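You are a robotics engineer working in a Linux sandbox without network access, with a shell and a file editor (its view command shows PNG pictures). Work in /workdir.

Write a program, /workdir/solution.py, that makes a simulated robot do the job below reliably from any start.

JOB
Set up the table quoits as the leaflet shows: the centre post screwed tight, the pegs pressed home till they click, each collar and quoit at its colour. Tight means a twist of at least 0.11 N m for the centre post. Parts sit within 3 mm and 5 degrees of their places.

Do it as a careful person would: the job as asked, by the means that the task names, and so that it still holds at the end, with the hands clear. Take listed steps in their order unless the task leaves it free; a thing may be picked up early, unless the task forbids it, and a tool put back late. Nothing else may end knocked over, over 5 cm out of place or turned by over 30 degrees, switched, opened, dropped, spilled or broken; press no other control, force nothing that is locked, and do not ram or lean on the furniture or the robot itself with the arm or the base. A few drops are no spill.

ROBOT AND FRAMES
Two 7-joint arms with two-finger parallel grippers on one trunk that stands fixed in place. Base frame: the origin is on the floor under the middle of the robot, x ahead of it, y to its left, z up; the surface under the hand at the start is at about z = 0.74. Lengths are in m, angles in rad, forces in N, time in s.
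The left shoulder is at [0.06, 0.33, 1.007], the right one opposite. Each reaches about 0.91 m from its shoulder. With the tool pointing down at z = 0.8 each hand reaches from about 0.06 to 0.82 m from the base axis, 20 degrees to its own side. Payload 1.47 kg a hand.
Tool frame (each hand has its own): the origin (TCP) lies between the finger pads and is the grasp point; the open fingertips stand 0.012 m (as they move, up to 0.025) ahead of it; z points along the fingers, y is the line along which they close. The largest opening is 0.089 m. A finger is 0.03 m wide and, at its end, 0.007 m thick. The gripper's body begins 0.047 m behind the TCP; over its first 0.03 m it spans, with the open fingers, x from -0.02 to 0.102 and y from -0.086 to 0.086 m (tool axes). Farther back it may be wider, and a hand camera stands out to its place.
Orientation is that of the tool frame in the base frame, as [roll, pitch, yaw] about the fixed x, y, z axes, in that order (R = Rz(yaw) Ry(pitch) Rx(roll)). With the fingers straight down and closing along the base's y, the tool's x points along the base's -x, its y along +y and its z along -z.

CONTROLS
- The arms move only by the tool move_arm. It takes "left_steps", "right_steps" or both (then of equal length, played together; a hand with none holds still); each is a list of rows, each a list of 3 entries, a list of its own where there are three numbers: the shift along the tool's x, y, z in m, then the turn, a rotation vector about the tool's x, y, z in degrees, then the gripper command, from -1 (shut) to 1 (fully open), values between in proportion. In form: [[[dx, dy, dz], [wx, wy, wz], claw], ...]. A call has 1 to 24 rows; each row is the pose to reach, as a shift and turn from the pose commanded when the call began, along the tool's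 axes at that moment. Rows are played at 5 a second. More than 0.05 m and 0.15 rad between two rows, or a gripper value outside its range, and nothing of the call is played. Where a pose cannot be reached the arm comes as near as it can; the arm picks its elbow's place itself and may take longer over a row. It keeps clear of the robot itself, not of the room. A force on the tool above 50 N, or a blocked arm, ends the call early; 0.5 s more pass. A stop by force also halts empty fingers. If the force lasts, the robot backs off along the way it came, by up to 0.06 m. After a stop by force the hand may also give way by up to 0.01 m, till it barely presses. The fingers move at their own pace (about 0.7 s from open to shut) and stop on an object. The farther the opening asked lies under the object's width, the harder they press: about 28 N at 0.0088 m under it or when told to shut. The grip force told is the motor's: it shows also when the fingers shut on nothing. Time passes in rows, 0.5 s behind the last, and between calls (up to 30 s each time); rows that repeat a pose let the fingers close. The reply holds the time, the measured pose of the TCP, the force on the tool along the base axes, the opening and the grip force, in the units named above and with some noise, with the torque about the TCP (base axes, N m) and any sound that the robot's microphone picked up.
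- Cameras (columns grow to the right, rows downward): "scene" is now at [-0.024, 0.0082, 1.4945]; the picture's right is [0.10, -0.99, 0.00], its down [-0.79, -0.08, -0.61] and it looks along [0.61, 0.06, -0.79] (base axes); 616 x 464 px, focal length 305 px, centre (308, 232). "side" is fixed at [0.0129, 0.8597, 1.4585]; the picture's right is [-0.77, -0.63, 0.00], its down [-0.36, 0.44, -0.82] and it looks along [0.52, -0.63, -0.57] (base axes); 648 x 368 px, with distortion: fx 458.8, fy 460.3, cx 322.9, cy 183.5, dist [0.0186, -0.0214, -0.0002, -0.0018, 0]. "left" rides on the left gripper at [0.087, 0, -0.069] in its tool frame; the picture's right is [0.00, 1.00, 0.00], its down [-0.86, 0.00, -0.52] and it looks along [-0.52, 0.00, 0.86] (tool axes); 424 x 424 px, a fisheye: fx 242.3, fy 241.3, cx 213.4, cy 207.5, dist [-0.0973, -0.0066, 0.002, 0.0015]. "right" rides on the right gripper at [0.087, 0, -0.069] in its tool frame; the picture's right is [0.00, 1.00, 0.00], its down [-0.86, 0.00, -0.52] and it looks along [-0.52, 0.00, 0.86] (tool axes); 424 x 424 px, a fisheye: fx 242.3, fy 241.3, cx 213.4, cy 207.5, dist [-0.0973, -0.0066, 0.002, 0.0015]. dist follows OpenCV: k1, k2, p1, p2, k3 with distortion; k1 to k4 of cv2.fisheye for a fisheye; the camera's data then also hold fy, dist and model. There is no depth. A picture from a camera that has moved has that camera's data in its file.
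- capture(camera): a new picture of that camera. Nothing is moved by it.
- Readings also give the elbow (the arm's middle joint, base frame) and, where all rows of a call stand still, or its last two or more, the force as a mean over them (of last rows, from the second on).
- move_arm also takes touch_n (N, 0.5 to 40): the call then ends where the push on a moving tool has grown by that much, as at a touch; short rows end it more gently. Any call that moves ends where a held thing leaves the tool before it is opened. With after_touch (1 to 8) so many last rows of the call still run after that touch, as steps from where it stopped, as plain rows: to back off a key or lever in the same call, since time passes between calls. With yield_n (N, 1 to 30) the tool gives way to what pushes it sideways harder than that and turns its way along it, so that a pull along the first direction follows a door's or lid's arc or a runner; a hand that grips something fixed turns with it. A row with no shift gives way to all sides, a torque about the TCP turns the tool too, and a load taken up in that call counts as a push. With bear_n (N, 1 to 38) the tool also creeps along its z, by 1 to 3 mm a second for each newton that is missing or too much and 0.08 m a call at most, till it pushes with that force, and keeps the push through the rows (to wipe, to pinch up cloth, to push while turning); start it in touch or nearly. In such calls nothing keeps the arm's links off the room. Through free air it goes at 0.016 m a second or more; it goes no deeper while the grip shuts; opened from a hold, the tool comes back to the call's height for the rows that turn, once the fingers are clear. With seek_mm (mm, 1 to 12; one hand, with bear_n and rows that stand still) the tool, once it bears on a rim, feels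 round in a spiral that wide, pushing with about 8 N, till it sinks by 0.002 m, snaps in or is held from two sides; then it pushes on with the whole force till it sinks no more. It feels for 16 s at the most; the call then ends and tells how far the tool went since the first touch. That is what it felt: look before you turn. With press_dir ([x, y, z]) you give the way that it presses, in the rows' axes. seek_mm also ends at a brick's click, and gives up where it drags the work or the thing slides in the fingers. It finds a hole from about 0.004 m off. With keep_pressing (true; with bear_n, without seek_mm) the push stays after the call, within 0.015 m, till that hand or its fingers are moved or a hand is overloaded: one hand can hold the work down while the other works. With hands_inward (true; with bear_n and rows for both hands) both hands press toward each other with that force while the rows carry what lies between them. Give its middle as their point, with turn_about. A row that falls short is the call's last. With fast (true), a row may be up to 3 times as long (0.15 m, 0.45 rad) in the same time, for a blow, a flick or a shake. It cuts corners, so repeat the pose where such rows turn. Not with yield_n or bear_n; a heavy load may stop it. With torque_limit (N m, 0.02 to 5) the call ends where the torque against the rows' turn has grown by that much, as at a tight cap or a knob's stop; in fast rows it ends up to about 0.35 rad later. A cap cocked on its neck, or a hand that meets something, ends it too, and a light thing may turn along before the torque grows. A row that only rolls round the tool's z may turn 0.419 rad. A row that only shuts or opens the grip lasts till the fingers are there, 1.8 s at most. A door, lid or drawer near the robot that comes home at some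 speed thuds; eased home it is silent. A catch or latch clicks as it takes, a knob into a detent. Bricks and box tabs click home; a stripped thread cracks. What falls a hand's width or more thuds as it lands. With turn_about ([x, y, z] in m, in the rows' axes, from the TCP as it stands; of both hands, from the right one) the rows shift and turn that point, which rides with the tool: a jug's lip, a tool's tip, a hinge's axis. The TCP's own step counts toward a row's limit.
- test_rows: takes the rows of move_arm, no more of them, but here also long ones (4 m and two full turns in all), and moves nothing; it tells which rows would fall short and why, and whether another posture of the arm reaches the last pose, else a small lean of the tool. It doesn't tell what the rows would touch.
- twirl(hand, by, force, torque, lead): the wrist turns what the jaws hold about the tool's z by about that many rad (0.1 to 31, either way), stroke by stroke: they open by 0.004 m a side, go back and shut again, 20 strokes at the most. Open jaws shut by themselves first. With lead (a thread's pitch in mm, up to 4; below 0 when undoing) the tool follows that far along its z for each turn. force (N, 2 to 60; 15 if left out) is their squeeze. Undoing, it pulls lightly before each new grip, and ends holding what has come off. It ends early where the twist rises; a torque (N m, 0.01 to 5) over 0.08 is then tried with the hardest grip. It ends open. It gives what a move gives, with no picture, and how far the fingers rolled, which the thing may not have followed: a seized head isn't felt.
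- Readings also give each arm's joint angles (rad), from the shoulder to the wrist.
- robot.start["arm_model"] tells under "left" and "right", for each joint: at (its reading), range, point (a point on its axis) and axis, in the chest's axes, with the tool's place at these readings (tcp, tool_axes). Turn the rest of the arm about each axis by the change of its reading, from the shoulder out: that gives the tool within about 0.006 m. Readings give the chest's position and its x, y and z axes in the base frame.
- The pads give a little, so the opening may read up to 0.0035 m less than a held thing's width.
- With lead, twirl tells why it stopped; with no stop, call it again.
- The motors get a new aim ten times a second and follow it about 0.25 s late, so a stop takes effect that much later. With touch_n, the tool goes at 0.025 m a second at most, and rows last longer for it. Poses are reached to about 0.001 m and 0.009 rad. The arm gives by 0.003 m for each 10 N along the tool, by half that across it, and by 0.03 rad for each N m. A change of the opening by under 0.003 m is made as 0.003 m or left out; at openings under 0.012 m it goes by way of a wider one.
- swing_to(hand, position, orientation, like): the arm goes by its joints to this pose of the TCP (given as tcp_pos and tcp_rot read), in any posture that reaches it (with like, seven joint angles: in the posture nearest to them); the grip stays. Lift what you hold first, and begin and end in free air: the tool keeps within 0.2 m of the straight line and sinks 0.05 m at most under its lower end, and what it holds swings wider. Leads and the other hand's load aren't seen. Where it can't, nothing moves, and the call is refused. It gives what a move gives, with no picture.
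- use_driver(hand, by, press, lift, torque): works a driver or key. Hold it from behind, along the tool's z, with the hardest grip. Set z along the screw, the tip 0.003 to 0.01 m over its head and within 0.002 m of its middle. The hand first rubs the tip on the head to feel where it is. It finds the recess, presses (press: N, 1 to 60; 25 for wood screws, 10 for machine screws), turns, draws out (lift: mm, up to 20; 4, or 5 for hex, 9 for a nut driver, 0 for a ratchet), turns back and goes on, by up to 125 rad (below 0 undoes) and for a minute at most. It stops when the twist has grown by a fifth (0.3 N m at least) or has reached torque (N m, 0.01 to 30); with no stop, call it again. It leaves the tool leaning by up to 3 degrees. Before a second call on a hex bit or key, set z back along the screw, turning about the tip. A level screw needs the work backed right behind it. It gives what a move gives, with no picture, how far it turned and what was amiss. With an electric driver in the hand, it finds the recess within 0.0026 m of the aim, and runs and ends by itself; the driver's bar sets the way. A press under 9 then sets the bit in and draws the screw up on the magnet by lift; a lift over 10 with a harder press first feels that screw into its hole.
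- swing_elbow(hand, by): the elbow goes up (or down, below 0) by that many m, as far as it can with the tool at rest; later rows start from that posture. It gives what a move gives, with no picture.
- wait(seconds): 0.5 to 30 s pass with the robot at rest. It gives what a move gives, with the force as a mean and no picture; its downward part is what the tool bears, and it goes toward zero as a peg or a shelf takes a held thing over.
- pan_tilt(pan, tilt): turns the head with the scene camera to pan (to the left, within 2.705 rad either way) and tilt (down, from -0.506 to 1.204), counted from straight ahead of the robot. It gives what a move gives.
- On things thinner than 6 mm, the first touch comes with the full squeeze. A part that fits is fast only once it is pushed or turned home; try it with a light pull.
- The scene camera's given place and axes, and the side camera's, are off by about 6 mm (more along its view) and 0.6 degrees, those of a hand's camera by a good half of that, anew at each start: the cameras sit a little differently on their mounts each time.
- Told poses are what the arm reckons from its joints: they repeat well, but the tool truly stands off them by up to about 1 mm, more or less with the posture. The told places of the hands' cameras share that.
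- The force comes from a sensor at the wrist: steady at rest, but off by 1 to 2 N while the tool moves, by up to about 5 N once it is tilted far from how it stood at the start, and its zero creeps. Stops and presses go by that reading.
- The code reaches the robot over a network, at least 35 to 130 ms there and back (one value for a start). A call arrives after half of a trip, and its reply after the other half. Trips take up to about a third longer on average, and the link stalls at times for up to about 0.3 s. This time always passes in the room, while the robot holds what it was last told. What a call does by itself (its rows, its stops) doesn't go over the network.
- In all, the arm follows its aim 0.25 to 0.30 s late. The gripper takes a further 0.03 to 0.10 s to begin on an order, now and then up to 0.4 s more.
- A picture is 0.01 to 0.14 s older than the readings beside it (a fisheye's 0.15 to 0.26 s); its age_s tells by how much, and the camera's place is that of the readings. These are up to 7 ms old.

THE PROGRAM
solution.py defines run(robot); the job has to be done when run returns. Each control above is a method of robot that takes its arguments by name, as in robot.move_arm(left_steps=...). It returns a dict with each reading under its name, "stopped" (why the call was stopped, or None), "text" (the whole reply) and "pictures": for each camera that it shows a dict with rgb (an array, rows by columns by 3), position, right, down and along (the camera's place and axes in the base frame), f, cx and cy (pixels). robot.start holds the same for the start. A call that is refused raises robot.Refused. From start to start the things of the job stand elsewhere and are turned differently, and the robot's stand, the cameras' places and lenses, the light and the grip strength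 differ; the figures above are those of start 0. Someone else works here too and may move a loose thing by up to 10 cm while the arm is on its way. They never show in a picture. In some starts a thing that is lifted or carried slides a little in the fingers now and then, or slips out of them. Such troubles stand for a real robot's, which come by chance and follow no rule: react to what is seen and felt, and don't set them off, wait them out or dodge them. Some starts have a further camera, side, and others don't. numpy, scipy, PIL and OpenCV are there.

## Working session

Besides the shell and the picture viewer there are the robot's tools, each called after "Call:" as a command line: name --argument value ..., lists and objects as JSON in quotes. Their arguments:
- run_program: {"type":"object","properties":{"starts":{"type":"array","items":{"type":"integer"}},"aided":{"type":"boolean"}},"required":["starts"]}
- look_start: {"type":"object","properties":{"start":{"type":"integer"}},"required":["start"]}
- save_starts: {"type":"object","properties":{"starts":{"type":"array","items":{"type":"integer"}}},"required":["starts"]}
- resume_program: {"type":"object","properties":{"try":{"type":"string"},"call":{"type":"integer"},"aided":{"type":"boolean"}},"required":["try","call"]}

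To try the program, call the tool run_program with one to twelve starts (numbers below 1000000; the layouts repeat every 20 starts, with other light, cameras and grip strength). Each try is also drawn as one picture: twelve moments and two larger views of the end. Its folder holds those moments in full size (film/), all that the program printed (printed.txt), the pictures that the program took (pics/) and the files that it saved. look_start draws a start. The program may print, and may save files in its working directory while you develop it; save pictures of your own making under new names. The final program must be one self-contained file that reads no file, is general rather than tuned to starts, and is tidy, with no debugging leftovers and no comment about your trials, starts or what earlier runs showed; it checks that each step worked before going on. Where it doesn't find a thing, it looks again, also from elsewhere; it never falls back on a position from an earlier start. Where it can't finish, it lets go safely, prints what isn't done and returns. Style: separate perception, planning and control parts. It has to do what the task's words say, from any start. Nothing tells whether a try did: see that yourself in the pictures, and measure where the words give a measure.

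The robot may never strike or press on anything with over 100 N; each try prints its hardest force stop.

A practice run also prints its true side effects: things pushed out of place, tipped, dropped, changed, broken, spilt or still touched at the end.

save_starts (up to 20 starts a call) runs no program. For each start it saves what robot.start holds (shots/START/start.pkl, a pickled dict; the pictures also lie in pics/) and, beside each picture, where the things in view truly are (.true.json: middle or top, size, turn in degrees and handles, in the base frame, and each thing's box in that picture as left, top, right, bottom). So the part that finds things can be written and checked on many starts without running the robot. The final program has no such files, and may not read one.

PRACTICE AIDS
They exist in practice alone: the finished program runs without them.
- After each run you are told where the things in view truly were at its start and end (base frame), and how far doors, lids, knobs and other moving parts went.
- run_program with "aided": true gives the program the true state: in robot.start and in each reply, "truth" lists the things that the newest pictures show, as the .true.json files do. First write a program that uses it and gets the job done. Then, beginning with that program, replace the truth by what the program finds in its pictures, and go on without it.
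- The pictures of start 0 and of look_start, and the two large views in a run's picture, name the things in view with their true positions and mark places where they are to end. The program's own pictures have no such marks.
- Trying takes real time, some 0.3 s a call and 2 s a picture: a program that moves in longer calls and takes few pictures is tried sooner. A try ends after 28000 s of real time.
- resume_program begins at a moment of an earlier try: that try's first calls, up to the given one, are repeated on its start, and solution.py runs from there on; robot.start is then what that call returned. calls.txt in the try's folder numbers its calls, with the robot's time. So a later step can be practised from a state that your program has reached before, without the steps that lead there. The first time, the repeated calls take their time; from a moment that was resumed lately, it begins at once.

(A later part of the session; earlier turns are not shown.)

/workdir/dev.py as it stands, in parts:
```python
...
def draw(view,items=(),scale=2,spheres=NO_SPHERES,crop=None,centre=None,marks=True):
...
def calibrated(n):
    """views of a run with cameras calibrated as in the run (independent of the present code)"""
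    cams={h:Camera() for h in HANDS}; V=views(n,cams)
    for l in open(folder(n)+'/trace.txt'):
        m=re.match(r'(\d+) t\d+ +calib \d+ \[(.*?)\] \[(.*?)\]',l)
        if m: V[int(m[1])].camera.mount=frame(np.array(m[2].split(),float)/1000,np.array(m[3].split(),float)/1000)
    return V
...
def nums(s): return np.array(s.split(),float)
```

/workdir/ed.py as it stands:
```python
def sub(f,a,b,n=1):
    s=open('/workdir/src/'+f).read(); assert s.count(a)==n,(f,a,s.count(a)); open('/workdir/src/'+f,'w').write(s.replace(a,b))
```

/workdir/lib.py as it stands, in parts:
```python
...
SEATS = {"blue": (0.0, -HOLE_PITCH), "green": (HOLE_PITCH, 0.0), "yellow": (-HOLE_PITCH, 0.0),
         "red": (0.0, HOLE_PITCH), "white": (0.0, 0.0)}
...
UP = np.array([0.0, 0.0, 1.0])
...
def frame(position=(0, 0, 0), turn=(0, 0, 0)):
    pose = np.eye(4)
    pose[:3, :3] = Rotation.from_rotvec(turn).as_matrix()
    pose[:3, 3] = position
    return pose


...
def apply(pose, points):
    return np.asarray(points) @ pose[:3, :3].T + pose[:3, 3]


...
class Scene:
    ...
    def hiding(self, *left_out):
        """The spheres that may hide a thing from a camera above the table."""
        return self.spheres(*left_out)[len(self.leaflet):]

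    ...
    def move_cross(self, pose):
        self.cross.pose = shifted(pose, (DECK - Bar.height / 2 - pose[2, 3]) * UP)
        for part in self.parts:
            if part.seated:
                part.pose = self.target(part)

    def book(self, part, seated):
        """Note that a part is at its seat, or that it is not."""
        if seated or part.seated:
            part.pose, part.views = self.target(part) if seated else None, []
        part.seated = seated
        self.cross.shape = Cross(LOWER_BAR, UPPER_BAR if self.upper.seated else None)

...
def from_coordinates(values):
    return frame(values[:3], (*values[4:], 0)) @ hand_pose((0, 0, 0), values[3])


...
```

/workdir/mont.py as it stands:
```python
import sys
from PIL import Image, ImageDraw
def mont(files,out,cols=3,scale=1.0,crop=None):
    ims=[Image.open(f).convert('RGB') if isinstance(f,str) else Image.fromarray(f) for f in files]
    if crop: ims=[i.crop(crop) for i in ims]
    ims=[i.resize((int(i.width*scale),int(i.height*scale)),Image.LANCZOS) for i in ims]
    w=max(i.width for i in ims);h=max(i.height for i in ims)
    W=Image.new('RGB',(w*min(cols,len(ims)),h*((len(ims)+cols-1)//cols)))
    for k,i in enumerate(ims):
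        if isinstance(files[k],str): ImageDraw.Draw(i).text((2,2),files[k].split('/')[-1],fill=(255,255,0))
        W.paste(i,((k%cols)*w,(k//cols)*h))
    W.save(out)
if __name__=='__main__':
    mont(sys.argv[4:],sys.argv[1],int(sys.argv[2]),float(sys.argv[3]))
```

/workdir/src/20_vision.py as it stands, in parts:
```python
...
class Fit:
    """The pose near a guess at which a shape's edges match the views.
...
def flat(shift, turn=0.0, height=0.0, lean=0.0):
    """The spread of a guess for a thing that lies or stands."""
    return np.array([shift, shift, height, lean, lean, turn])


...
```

```bash
cd /workdir
for n in 36 43; do grep -v '     \. ' runs/021_start$n/trace.txt | grep -A22 INSPECT | cut -c1-150 | head -60; done; grep -v '     \. ' runs/021_start36/trace.txt | grep -B6 -A3 "blue quoit does not" | cut -c1-170
```

```text
538 t957 INSPECT
549 t983   cross True [0.6031 0.0587 0.75  ] y0.3 l0.0 m0.74/803 | err [ 1.1  0.7 -0. ] y-90.0 T0
549 t983   seated blue quoit True 3 [0. 0. 0.] l0.0 m0.72/326 | err [ 0.6  0.7 -0.5] y42.0 T0
549 t983   seated green quoit True 3 [ 1.1  0.  -0. ] l0.0 m0.59/317 | err [1.1 1.3 0.5] y179.0 T0
549 t983   seated yellow quoit False 3 [ 0.1 -0.   0. ] l0.0 m0.46/308 | err [0.2 1.2 0.5] y-57.0 T0
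549 t983   seated red quoit True 3 [ 0.8 -1.4  0. ] l0.0 m0.67/319 | err [ 1.4 -0.7 -0.5] y147.0 T0
549 t983   seated white quoit False 3 [-0.5  2.2  0. ] l0.0 m0.87/293 | err [ 0.5  0.9 -0.5] y-148.0 T0
549 t983 SETBACK something is not at its place
552 t993 SURVEY lower bar
567 t1023   cross True [0.6035 0.059  0.75  ] y0.5 l0.0 m0.66/211 | err [ 1.5  1.  -0. ] y-90.0 T0
567 t1023   leaflet [ 0.7886 -0.1657  0.74  ] [0.9358 0.3015 1.02  ] trays 0.144
567 t1023   seated yellow collar False 3 [14.4  1.2 -0. ] l0.0 m0.34/173 | err [14.9  1.3  0.5] y173.0 T0
567 t1023   seated white collar True 3 [-0.4  0.6  0. ] l0.0 m0.57/142 | err [0.1 1.6 0.5] y-2.0 T0
567 t1023   seated blue quoit True 3 [ 0.3 -1.8 -0. ] l0.0 m0.67/266 | err [ 1.6 -0.8 -0.5] y42.0 T0
567 t1023   seated green quoit False 3 [ 1.8 -1.1 -0. ] l0.0 m0.64/301 | err [2.2 0.7 0.5] y179.0 T0
567 t1023   seated red quoit True 3 [-0.3 -0.6  0. ] l0.0 m0.63/309 | err [ 0.4  0.4 -0.5] y147.0 T0
567 t1023   seated white quoit True 3 [-0.7  1.5  0. ] l0.0 m0.86/271 | err [ 0.8  0.5 -0.5] y-148.0 T0
567 t1023   found yellow collar [0.4848 0.0613 0.7465] y-0.2 l0.0
567 t1023   found green quoit [0.6952 0.0588 0.7655] y0.0 l0.0
567 t1023   found yellow quoit None
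567 t1023   dt 0.3
567 t1023   transfer yellow collar None dt 0.8
567 t1023 RELAY yellow collar
486 t815 INSPECT
497 t840   cross True [0.6528 0.1044 0.75  ] y-0.1 l0.0 m0.75/797 | err [-0.2  0.4 -0. ] y-90.0 T0
497 t840   seated blue quoit True 3 [0.9 0.4 0. ] l0.0 m0.78/327 | err [-0.4  0.8 -0.5] y-54.0 T0
497 t840   seated green quoit True 3 [ 1.   0.5 -0. ] l0.0 m0.78/311 | err [0.7 0.9 0.5] y-61.0 T0
497 t840   seated yellow quoit True 3 [1.2 0.8 0. ] l0.0 m0.62/301 | err [-0.   0.4  0.5] y83.0 T0
497 t840   seated red quoit True 3 [0.5 0.  0. ] l0.0 m0.72/315 | err [-0.6  0.5 -0.5] y88.0 T0
497 t840   seated white quoit False 3 [-0.5  2.4  0. ] l0.0 m0.98/292 | err [ 0.3  0.9 -0.5] y-81.0 T0
497 t840 SETBACK something is not at its place
499 t849 SURVEY lower bar
514 t878   cross True [0.6534 0.1053 0.75  ] y0.0 l0.0 m0.81/210 | err [ 0.4  1.3 -0. ] y-90.0 T0
514 t878   leaflet [ 0.8382 -0.0841  0.74  ] [0.9382 0.3786 1.02  ] trays 0.142
514 t878   seated white collar True 3 [-0.9 -0.2 -0. ] l0.0 m0.83/141 | err [-0.5  1.2  0.5] y-146.0 T0
514 t878   seated blue quoit True 3 [ 0.4 -0.6 -0. ] l0.0 m0.64/274 | err [-0.1  0.7 -0.5] y-54.0 T0
514 t878   seated green quoit True 3 [ 0.7  0.  -0. ] l0.0 m0.66/300 | err [1.1 1.4 0.5] y-61.0 T0
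514 t878   seated yellow quoit False 3 [0.9 0.6 0. ] l0.0 m0.49/314 | err [0.3 0.9 0.5] y83.0 T0
514 t878   seated red quoit True 3 [ 0.1 -0.1  0. ] l0.0 m0.63/305 | err [-0.5  1.2 -0.5] y88.0 T0
514 t878   seated white quoit True 3 [-0.3  1.7  0. ] l0.0 m0.95/289 | err [ 1.1  1.  -0.5] y-81.0 T0
514 t878   found yellow quoit None
514 t878   dt 0.1
514 t878 SETBACK the yellow quoit is not in sight
515 t888 SURVEY yellow quoit
531 t918   cross True [0.6536 0.1051 0.75  ] y0.1 l0.0 m0.75/231 | err [ 0.6  1.1 -0. ] y-90.0 T0
531 t918   leaflet [ 0.84   -0.0485  0.74  ] [0.94   0.4141 1.02  ] trays 0.142
397 t704   held blue quoit [ 0.7 -0.3 -1.3] r-0.1 m0.90/111 | [ 1.  -0.3 -1.7] r0.2 m0.92/111 true [ 0.9  0.8 -1.1  0.1] at [ 0.6  -0.03  0.88 -0.52 -0.   -0.  ]
397 t704   cross True [0.6027 0.0589 0.75  ] y0.4 l0.0 m0.93/240 | err [ 0.7  0.9 -0. ] y-90.0 T0
402 t710   held blue quoit [ 0.7 -0.5 -1.2] r0.0 m0.61/111 | [ 1.2 -0.5 -1.8] r0.7 m0.63/111 true [ 0.9  0.8 -1.1  0.1] at [ 0.6  -0.03  0.8  -0.52 -0.   -0.01]
402 t710   cross True [0.6028 0.0591 0.75  ] y0.3 l0.0 m0.86/217 | err [ 0.8  1.1 -0. ] y-90.0 T0
406 t716   cross True [0.6027 0.0591 0.75  ] y0.3 l0.0 m0.92/259 | err [ 0.7  1.1 -0. ] y-90.0 T0
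406 t716   seated blue quoit False 1 [ 2.   0.7 -0. ] l0.0 m0.79/100 | err [ 0.2  0.9 -0.5] y91.0 T0
406 t716 SETBACK the blue quoit does not seem to be at its place
408 t722 SURVEY blue quoit
424 t754   cross True [0.6032 0.0593 0.75  ] y0.5 l0.0 m0.74/261 | err [ 1.2  1.3 -0. ] y-90.0 T0
424 t754   leaflet [ 0.7901 -0.1664  0.74  ] [0.9373 0.3008 1.02  ] trays 0.143
```

```bash
cd /workdir && cat > /tmp/c.py <<'E'
import sys; sys.path.insert(0,'/workdir')
from dev import *
V=calibrated('021_36'); vs=[V[i] for i in V if 538<i<=549]
S=Scene(); S.move_cross(frame((0.6031,0.0587,0.75),(0,0,np.radians(.3))))
for p in S.parts: S.book(p,True)
ims=[]
for p in (S.quoits[2],S.quoits[4],S.quoits[1]):
    sp=S.hiding(p,S.cross,S.upper)
    for v in vs:
        f=Fit(p.shape,p.pose,[v],flat(.004),sp,7)
        ims.append(draw(v,[(p.shape,f.pose)],scale=4,crop=36,spheres=sp))
mont(ims,'pics/m.png',4,1)
E
python3 /tmp/c.py
```

```text
(no output)
```

View /workdir/pics/m.png

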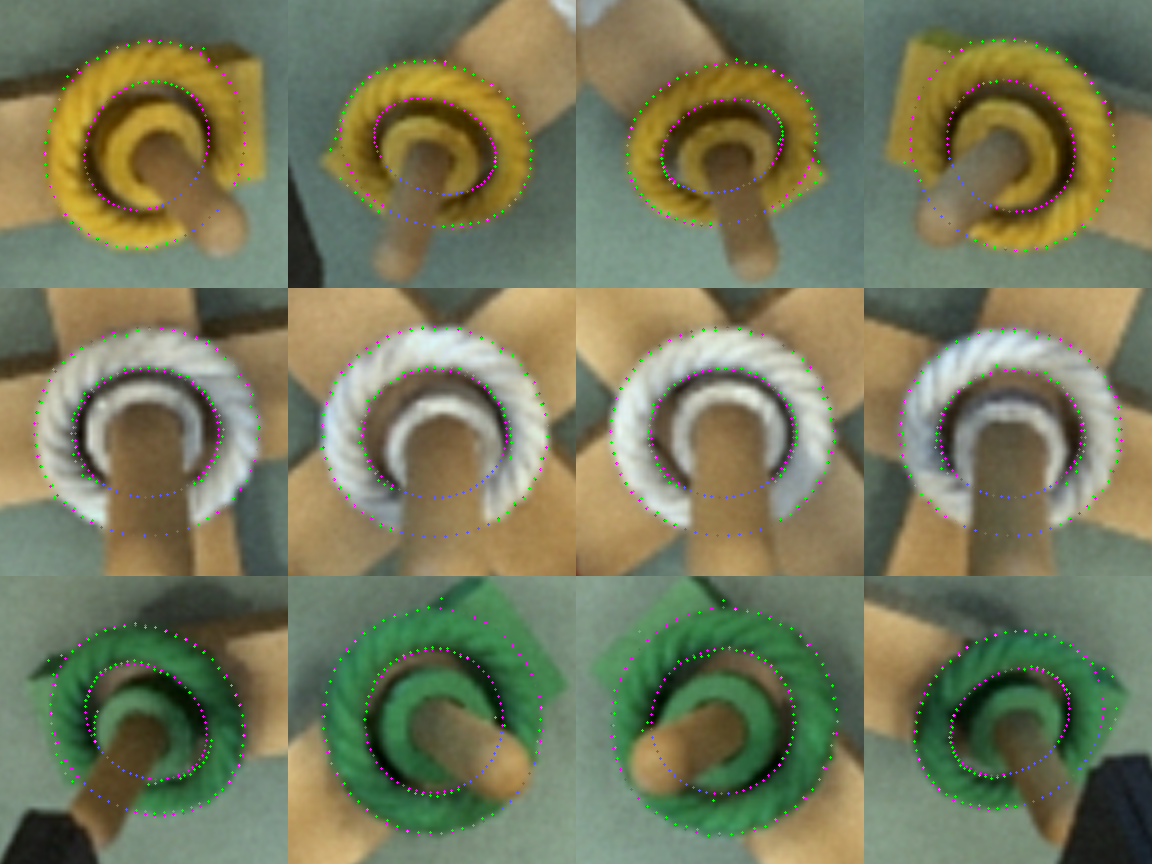

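View /workdir/runs/021_start38/film.png

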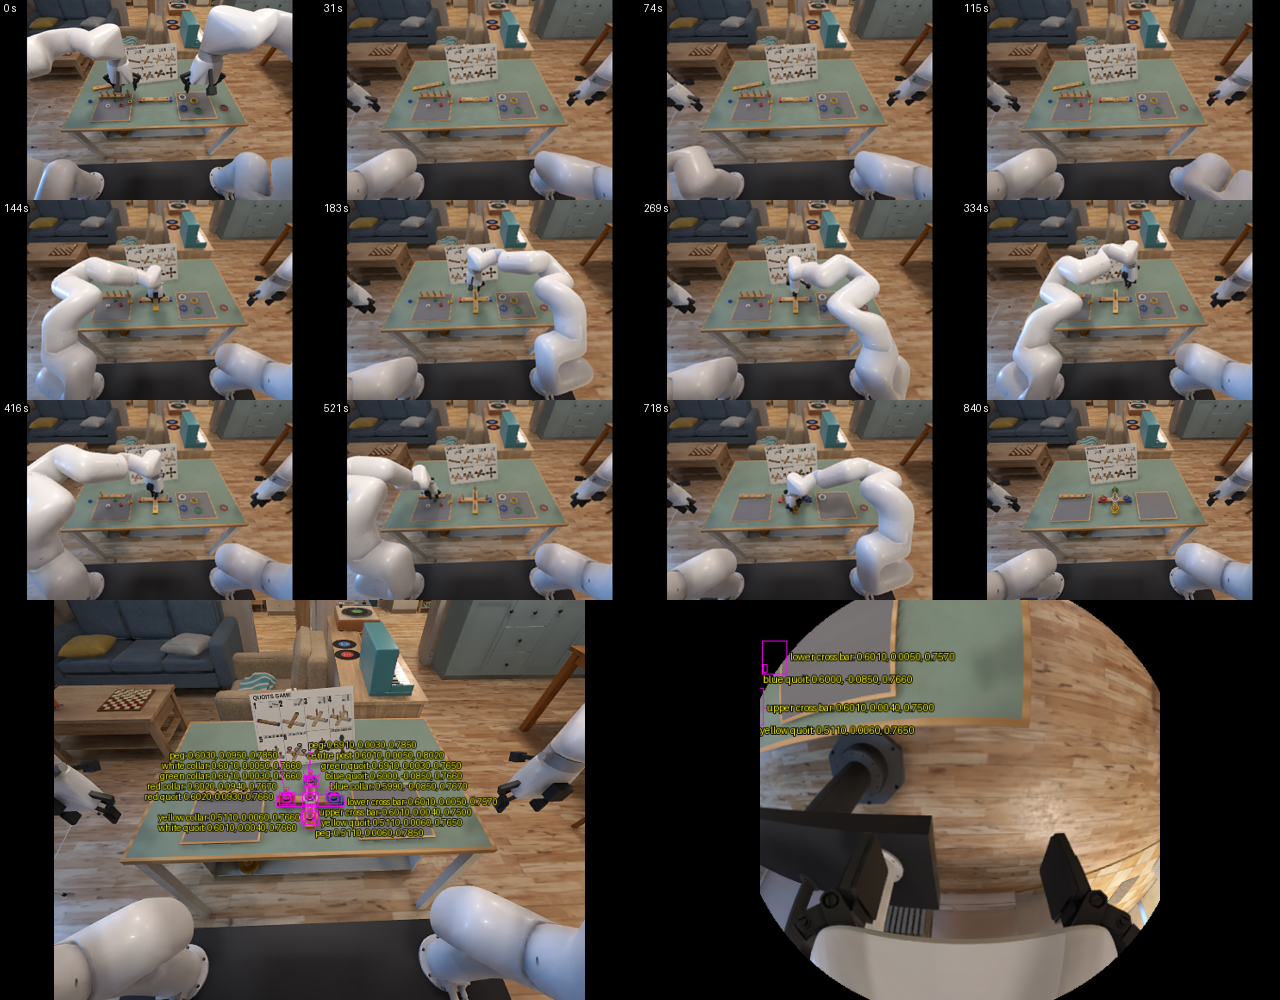

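```bash
cd /workdir && for n in 36 37 38 39 42 43; do echo == $n; grep -v '     \. ' runs/021_start$n/trace.txt | sed '/INSPECT/,$d' | grep -E "seated .* quoit|transfer .* quoit.*\(" | awk '/transfer/{t=$0;next}{print t; print}' | sed 's/^[0-9]* t[0-9]* *//' | cut -c1-110 | paste - - | sed 's/transfer//; s/dt.*seated//; s/array//' ; done; grep -A16 "held white quoit" runs/021_start43/trace.txt | tail -22 | cut -c1-170
```

```text
== 36
 blue quoit ('left', ([ 0.43 , -0.187,  0.767, -0.173, -0.033, -0.274]), 0.071, np.float64(0.23))	seated blue quoit False 1 [ 2.   0.7 -0. ] l0.0 m0.79/100 | err [ 0.2  0.9 -0.5] y91.0 T0
 blue quoit ('left', ([ 0.43 , -0.187,  0.767, -0.173, -0.033, -0.274]), 0.071, np.float64(0.23))	seated blue quoit False 3 [ 1.8 -1.5 -0. ] l0.0 m0.69/268 | err [ 0.9 -1.1 -0.5] y91.0 T0
 blue quoit ('left', ([ 0.605, -0.03 ,  0.782,  0.348, -0.   , -0.   ]), 0.071, np.float64(0.58))	seated blue quoit True 1 [ 0.5  0.1 -0. ] l0.0 m0.79/103 | err [ 0.6  1.2 -0.5] y42.0 T0
 green quoit ('right', ([ 0.452, -0.342,  0.773, -1.92 , -0.23 ,  0.084]), 0.071, np.float64(0.31	seated green quoit True 1 [ 1.3  0.2 -0. ] l0.0 m0.81/103 | err [ 2.2 -0.2  0.5] y179.0 T0
 yellow quoit ('right', ([ 0.587, -0.297,  0.77 , -0.   ,  0.   , -0.   ]), 0.071, np.float64(0.0	seated yellow quoit True 1 [ 0.6  0.1 -0. ] l0.0 m0.65/102 | err [1.2 0.4 0.5] y-57.0 T0
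 red quoit ('right', ([ 0.552, -0.475,  0.765,  1.222,  0.23 , -0.084]), 0.071, np.float64(0.19))	seated red quoit True 1 [ 0.3 -0.5 -0. ] l0.0 m0.81/104 | err [ 1.5 -1.1 -0.5] y147.0 T0
 white quoit ('left', ([ 0.612, -0.199,  0.775,  0.   ,  0.   , -0.593]), 0.071, np.float64(0.53)	seated white quoit True 1 [-0.1  1.6  0. ] l0.0 m0.96/102 | err [ 0.2  1.2 -0.5] y-148.0 T0
== 37
 blue quoit ('left', ([ 0.513, -0.153,  0.77 , -0.873, -0.   , -0.   ]), 0.071, np.float64(0.0)) 	seated blue quoit True 1 [ 0.2 -0.9 -0. ] l0.0 m0.78/102 | err [ 0.4  0.8 -0.5] y-63.0 T0
 green quoit ('left', ([ 0.475, -0.271,  0.773, -1.047, -0.212, -0.122]), 0.071, np.float64(0.06)	seated green quoit True 1 [ 0.4 -0.2 -0. ] l0.0 m0.77/103 | err [0.3 0.2 0.5] y12.0 T0
 yellow quoit ('right', ([ 0.614, -0.225,  0.77 ,  0.174, -0.   ,  0.   ]), 0.071, np.float64(0.0	seated yellow quoit True 1 [0.6 0.2 0. ] l0.0 m0.69/103 | err [0.2 0.1 0.5] y-52.0 T0
 red quoit ('right', ([ 0.575, -0.407,  0.767, -1.396, -0.464, -0.082]), 0.071, np.float64(0.46))	seated red quoit True 1 [ 0.  -0.1 -0. ] l0.0 m0.86/110 | err [-0.9 -0.7 -0.5] y95.0 T0
 white quoit ('right', ([ 0.634, -0.108,  0.775,  1.396,  0.584, -0.103]), 0.071, np.float64(0.57	seated white quoit True 1 [ 1.  -0.1  0. ] l0.0 m0.99/103 | err [ 0.4 -0.7 -0.5] y-127.0 T0
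== 38
 blue quoit ('right', ([ 0.515, -0.203,  0.77 ,  0.349, -0.   , -0.   ]), 0.071, np.float64(0.3))	seated blue quoit True 1 [ 0.3  1.  -0. ] l0.0 m0.77/102 | err [ 0.2 -0.1 -0.5] y-6.0 T0
 green quoit ('right', ([ 0.491, -0.302,  0.772,  1.92 ,  0.131,  0.048]), 0.071, np.float64(0.38	seated green quoit True 1 [-0.1  0.6 -0. ] l0.0 m0.85/102 | err [ 0.6 -0.4  0.5] y-171.0 T0
 yellow quoit ('right', ([ 0.582, -0.295,  0.77 , -0.   , -0.   , -0.   ]), 0.071, np.float64(0.0	seated yellow quoit True 1 [-0.4  0.5  0. ] l0.0 m0.64/103 | err [0.5 0.4 0.5] y-51.0 T0
 red quoit ('right', ([ 0.514, -0.507,  0.762, -0.349,  0.   , -0.   ]), 0.071, np.float64(0.29))	seated red quoit True 1 [-0.2 -0.7  0. ] l0.0 m0.85/103 | err [ 0.7 -0.3 -0.5] y-72.0 T0
 white quoit ('right', ([ 0.621, -0.209,  0.775, -0.873, -0.455, -0.381]), 0.071, np.float64(0.58	seated white quoit True 1 [-0.1 -0.2  0. ] l0.0 m0.96/103 | err [ 0.4 -0.4 -0.5] y89.0 T0
== 39
 blue quoit ('left', ([ 0.488, -0.125,  0.77 , -0.873, -0.   , -0.   ]), 0.071, np.float64(0.0)) 	seated blue quoit True 1 [ 0.2 -0.4 -0. ] l0.0 m0.77/103 | err [-0.2  0.4 -0.5] y-53.0 T0
 green quoit ('left', ([ 0.465, -0.257,  0.771,  0.005, -0.034, -0.513]), 0.071, np.float64(0.07)	seated green quoit True 1 [-0.5 -0.9 -0. ] l0.0 m0.81/103 | err [-0.5 -0.3  0.5] y-101.0 T0
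 yellow quoit ('right', ([ 0.655, -0.242,  0.77 ,  0.175,  0.   ,  0.   ]), 0.071, np.float64(0.0	seated yellow quoit True 1 [0.  0.3 0. ] l0.0 m0.65/102 | err [ 0.3 -0.6  0.5] y-137.0 T0
 red quoit ('right', ([ 0.639, -0.387,  0.772,  1.018,  0.68 , -0.271]), 0.071, np.float64(0.11))	seated red quoit True 1 [-0.4  0.2 -0. ] l0.0 m0.86/109 | err [ 0.1 -0.3 -0.5] y153.0 T0
 white quoit ('left', ([ 0.587, -0.142,  0.775,  0.175,  0.103, -0.584]), 0.071, np.float64(0.55)	seated white quoit True 1 [-0.1 -0.7  0. ] l0.0 m0.96/99 | err [-0.9  0.5 -0.5] y-36.0 T0
== 42
 blue quoit ('left', ([ 0.557, -0.085,  0.77 , -0.698, -0.   , -0.   ]), 0.071, np.float64(0.0)) 	seated blue quoit True 1 [-0.1 -0.1 -0. ] l0.0 m0.75/103 | err [-0.3  0.3 -0.5] y-9.0 T0
 green quoit ('left', ([ 0.533, -0.206,  0.772, -0.873, -0.107, -0.09 ]), 0.071, np.float64(0.0))	seated green quoit True 1 [ 0.5 -1.  -0. ] l0.0 m0.81/102 | err [-0.2  0.3  0.5] y-33.0 T0
 yellow quoit ('right', ([ 0.655, -0.186,  0.77 ,  0.174, -0.   ,  0.   ]), 0.071, np.float64(0.0	seated yellow quoit True 1 [ 0.4 -0.1  0. ] l0.0 m0.64/101 | err [-0.  -0.5  0.5] y6.0 T0
 red quoit ('right', ([ 0.632, -0.279,  0.775, -1.047, -0.408, -0.236]), 0.071, np.float64(0.44))	seated red quoit True 1 [-0.3  0.1  0. ] l0.0 m0.84/109 | err [ 0.4  0.4 -0.5] y175.0 T0
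 white quoit ('right', ([ 0.694, -0.067,  0.775, -0.524, -0.297, -0.514]), 0.071, np.float64(0.55	seated white quoit True 1 [-1.  -0.2  0. ] l0.0 m0.99/103 | err [ 0.   0.2 -0.5] y147.0 T0
== 43
 blue quoit ('left', ([ 0.474, -0.173,  0.77 , -0.873, -0.   , -0.   ]), 0.071, np.float64(0.0)) 	seated blue quoit True 1 [ 0.7  0.2 -0. ] l0.0 m0.77/102 | err [-0.7  1.4 -0.5] y-54.0 T0
 green quoit ('left', ([ 0.538, -0.256,  0.773, -0.873, -0.187, -0.157]), 0.071, np.float64(0.3))	seated green quoit True 1 [ 0.6 -0.  -0. ] l0.0 m0.81/104 | err [0.3 1.  0.5] y-61.0 T0
 yellow quoit ('right', ([ 0.631, -0.228,  0.77 ,  0.174, -0.   ,  0.   ]), 0.071, np.float64(0.0	seated yellow quoit True 1 [1. 1. 0.] l0.0 m0.78/100 | err [0.4 0.2 0.5] y83.0 T0
 red quoit ('right', ([ 0.62 , -0.375,  0.773, -1.398, -0.148, -0.028]), 0.071, np.float64(0.1)) 	seated red quoit True 1 [ 0.2 -0.  -0. ] l0.0 m0.88/109 | err [-0.7 -0.1 -0.5] y88.0 T0
 white quoit ('left', ([ 0.585, -0.144,  0.775,  0.174,  0.103, -0.584]), 0.071, np.float64(0.55)	seated white quoit True 1 [-0.5  1.9  0. ] l0.0 m0.98/103 | err [ 0.1  1.2 -0.5] y-81.0 T0
475 t798   held white quoit [ 0.3 -0.2 -0.5] r-0.1 m0.79/107 | [ 0.2 -0.2 -0.3] r-1.0 m0.80/107 true [ 0.1  0.5 -0.6 -0.1] at [ 0.59 -0.14  0.8   0.18  0.11 -0.58]
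477 t805      . l  [0.6534, 0.1047, 0.8857] F [-0.1, 1.8, 0.5] Tz -0.02 w 0.0564 
478 t805   held white quoit [-0.7 -0.  -1. ] r-0.0 m0.87/108 | [-0.6 -0.  -1.2] r0.6 m0.87/108 true [ 0.1  0.5 -0.6 -0.1] at [ 0.65  0.1   0.89 -1.4  -0.58 -0.1 ]
478 t805   cross True [0.6527 0.1052 0.75  ] y0.1 l0.0 m0.84/122 | err [-0.3  1.2 -0. ] y-90.0 T0
481 t808   held white quoit [-0.3 -0.  -1. ] r-0.1 m0.58/107 | [-0.6  0.  -0.6] r-1.7 m0.55/107 true [ 0.1  0.5 -0.6 -0.1] at [ 0.65  0.11  0.81 -1.39 -0.58 -0.1 ]
481 t808   cross True [0.6526 0.1066 0.75  ] y-0.1 l0.0 m0.83/88 | err [-0.4  2.6 -0. ] y-90.0 T0
483 t812      . l {'touch_n': 4} [0.6523, 0.1072, 0.7927] F [-0.1, 1.6, 0.5] Tz -0.02 w 0.0564 
484 t813      . l  [0.6523, 0.1072, 0.7928] F [-0.2, 1.9, 0.4] Tz -0.02 w 0.0684 
486 t815   cross True [0.6526 0.1054 0.75  ] y0.1 l0.0 m0.92/165 | err [-0.4  1.4 -0. ] y-90.0 T0
486 t815   seated white quoit True 1 [-0.5  1.9  0. ] l0.0 m0.98/103 | err [ 0.1  1.2 -0.5] y-81.0 T0
486 t815 INSPECT
497 t840   cross True [0.6528 0.1044 0.75  ] y-0.1 l0.0 m0.75/797 | err [-0.2  0.4 -0. ] y-90.0 T0
497 t840   seated blue quoit True 3 [0.9 0.4 0. ] l0.0 m0.78/327 | err [-0.4  0.8 -0.5] y-54.0 T0
497 t840   seated green quoit True 3 [ 1.   0.5 -0. ] l0.0 m0.78/311 | err [0.7 0.9 0.5] y-61.0 T0
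497 t840   seated yellow quoit True 3 [1.2 0.8 0. ] l0.0 m0.62/301 | err [-0.   0.4  0.5] y83.0 T0
497 t840   seated red quoit True 3 [0.5 0.  0. ] l0.0 m0.72/315 | err [-0.6  0.5 -0.5] y88.0 T0
497 t840   seated white quoit False 3 [-0.5  2.4  0. ] l0.0 m0.98/292 | err [ 0.3  0.9 -0.5] y-81.0 T0
497 t840 SETBACK something is not at its place
499 t849      . swing right [-0.564, -0.393, -0.017, 2.33, -0.007, 1.204, -0.579] 
499 t849 SURVEY lower bar
514 t878   cross True [0.6534 0.1053 0.75  ] y0.0 l0.0 m0.81/210 | err [ 0.4  1.3 -0. ] y-90.0 T0
```

```bash
cd /workdir && cat > /tmp/c.py <<'E'
import sys; sys.path.insert(0,'/workdir')
from dev import *
R=[]
for n in (36,37,38,39,42,43):
    L=[l for l in open('runs/021_start%d/trace.txt'%n) if '     . ' not in l]
    k=[i for i,l in enumerate(L) if 'INSPECT' in l][0]
    fin={}
    for l in L[k:k+8]:
        m=re.search(r'seated (\w+) quoit \w+ \d \[(.*?)\]',l)
        if m: fin[m[1]]=nums(m[2])[:2]
    for c in fin:
        j=[i for i,l in enumerate(L[:k]) if re.search('seated %s quoit True 1'%c,l)][-1]
        H=[i for i in range(j) if 'held %s quoit'%c in L[i]][-3:]
        def cross(l):
            m=re.search(r'cross True \[(.*?)\] y(\S+)',l); return apply(frame(nums(m[1]),np.radians(float(m[2]))*UP),(*SEATS[c],0))[:2]*1e3
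        c1,c2=cross(L[H[1]+1]),cross(L[H[2]+1])
        def hand(l,at):
            m=re.search(r'held \w+ quoit \[(.*?)\]',l); a=nums(re.search(r'at \[(.*?)\]',at)[1]); return (from_coordinates(a)[:3,:3]@nums(m[1]))[:2]
        h=[hand(L[i],L[H[2]]) for i in H]
        one=nums(re.search(r'True 1 \[(.*?)\]',L[j])[1])[:2]
        R.append(np.r_[fin[c],one,c2-c1,h[0],h[1],h[2]])
        print(n,c[:3],np.round(R[-1],1))
R=np.array(R); f=R[:,:2]
rms=lambda a:(np.sqrt((a**2).sum(1).mean()).round(2),np.sqrt((a**2).sum(1).max()).round(2))
print('as is',rms(f),'one-vs-final',rms(R[:,2:4]-f))
for w in (0,.5,1):
    for nm,h in (('none',0),('h0',R[:,6:8]),('h1',R[:,8:10]),('h2',R[:,10:12]),('mean',(R[:,6:8]+R[:,8:10]+R[:,10:12])/3),('half',(R[:,6:8]+R[:,8:10]+R[:,10:12])/6)): print(w,nm,rms(f-w*R[:,4:6]-h),end=' ; ')
    print()
E
python3 /tmp/c.py | sed 's/np.float64//g'
```

```text
36 blu [ 0.   0.   0.5  0.1  0.1 -0.1  0.4 -0.   0.   0.4  0.3  0.4]
36 gre [ 1.1  0.   1.3  0.2 -0.1 -0.  -0.  -0.1  0.4 -0.   0.  -0.3]
36 yel [ 0.1 -0.   0.6  0.1  0.5  0.  -0.4 -0.5 -0.5 -0.4 -0.2 -0.1]
36 red [ 0.8 -1.4  0.3 -0.5  0.2 -0.6 -0.  -0.3 -0.  -0.1  0.3  0.1]
36 whi [-0.5  2.2 -0.1  1.6  0.   0.6 -0.1 -0.1  0.1  0.6 -0.   0.8]
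37 blu [ 0.1 -1.   0.2 -0.9 -0.3 -0.1 -0.3 -0.1 -0.3 -0.1 -0.4 -0.2]
37 gre [ 0.8  0.1  0.4 -0.2 -0.7 -0.6 -0.9  0.6 -0.8  0.7 -0.5  0.5]
37 yel [ 0.9  0.1  0.6  0.2  0.1 -0.3 -0.1  0.2 -0.2 -0.1  0.   0.1]
37 red [ 0.3  0.   0.  -0.1  0.1 -0.1 -0.1  0.  -0.6 -0.4 -0.6 -0.5]
37 whi [ 1.2 -0.1  1.  -0.1  0.1 -1.1 -0.1  0.1  0.1  0.   0.  -0. ]
38 blu [ 0.2  1.   0.3  1.  -0.2  0.3  0.2  0.5  0.3  0.4  0.6  0.8]
38 gre [ 0.   0.2 -0.1  0.6 -0.2  0.3 -0.3 -0.4 -0.6 -0.  -0.6  0. ]
38 yel [-0.6  0.1 -0.4  0.5 -0.1  0.3 -0.2  0.2 -0.4 -0.  -0.6  0.1]
38 red [-0.  -1.1 -0.2 -0.7 -0.1 -0.6 -0.4  0.2 -0.1  0.2 -0.3  0.2]
38 whi [-0.2 -0.7 -0.1 -0.2 -0.3 -0.3 -0.5 -0.  -0.1  0.2 -0.  -0. ]
39 blu [ 0.  -0.1  0.2 -0.4 -0.2  0.1 -0.3 -0.4 -0.4 -0.2 -0.5 -0.2]
39 gre [-0.2 -0.5 -0.5 -0.9 -0.7 -0.5 -0.3 -0.2 -0.2 -0.6 -0.2 -0.5]
39 yel [ 0.4  0.2  0.   0.3 -0.1 -0.6 -0.4 -0.  -0.4  0.5 -0.3  0.1]
39 red [ 0.1  0.6 -0.4  0.2 -0.2  0.  -0.4  0.1 -0.3  0.  -0.5  0.2]
39 whi [-0.  -0.2 -0.1 -0.7 -0.3  0.3 -0.1 -0.4 -0.6 -0.7 -0.6 -1. ]
42 blu [-0.1 -0.1 -0.1 -0.1 -0.3  0.1 -0.5  0.1 -0.4 -0.2 -0.6 -0.2]
42 gre [ 1.1 -1.   0.5 -1.  -0.3 -0.4 -0.5  0.2 -0.5  0.1 -0.2 -0.3]
42 yel [ 0.5 -0.5  0.4 -0.1  0.  -0.4  0.1 -0.3  0.1 -0.4  0.1 -0.1]
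42 red [-0.5 -0.  -0.3  0.1  0.1  0.1 -0.1 -0.2  0.2 -0.4 -0.3 -0.4]
42 whi [-1.2 -0.3 -1.  -0.2 -0.8 -0.1 -0.1  0.  -0.2 -0.1 -0.5 -0.2]
43 blu [ 0.9  0.4  0.7  0.2 -0.6 -0.   0.3 -0.1  0.9  0.   0.8 -0. ]
43 gre [ 1.   0.5  0.6 -0.  -0.3 -0.4 -0.2  0.3 -0.1  0.4  0.2  0. ]
43 yel [ 1.2  0.8  1.   1.   0.4 -0.1 -0.   0.5  0.2  0.2  0.   0.3]
43 red [ 0.5  0.   0.2 -0.   0.2  0.  -0.2 -0.1  0.   0.1  0.1  0.4]
43 whi [-0.5  2.4 -0.5  1.9 -0.1  1.4  0.2  0.1 -0.2  1.1 -0.1  0.8]
as is ((1.03), (2.45)) one-vs-final ((0.46), (1.03))
0 none ((1.03), (2.45)) ; 0 h0 ((1.12), (2.44)) ; 0 h1 ((0.98), (1.93)) ; 0 h2 ((0.94), (1.65)) ; 0 mean ((0.99), (1.84)) ; 0 half ((0.99), (2.12)) ; 
0.5 none ((0.94), (1.96)) ; 0.5 h0 ((1.05), (2.09)) ; 0.5 h1 ((0.93), (1.96)) ; 0.5 h2 ((0.89), (1.7)) ; 0.5 mean ((0.93), (1.9)) ; 0.5 half ((0.91), (1.76)) ; 
1 none ((0.94), (1.68)) ; 1 h0 ((1.06), (2.43)) ; 1 h1 ((0.96), (2.25)) ; 1 h2 ((0.93), (2.04)) ; 1 mean ((0.95), (2.24)) ; 1 half ((0.92), (1.9)) ; 
```

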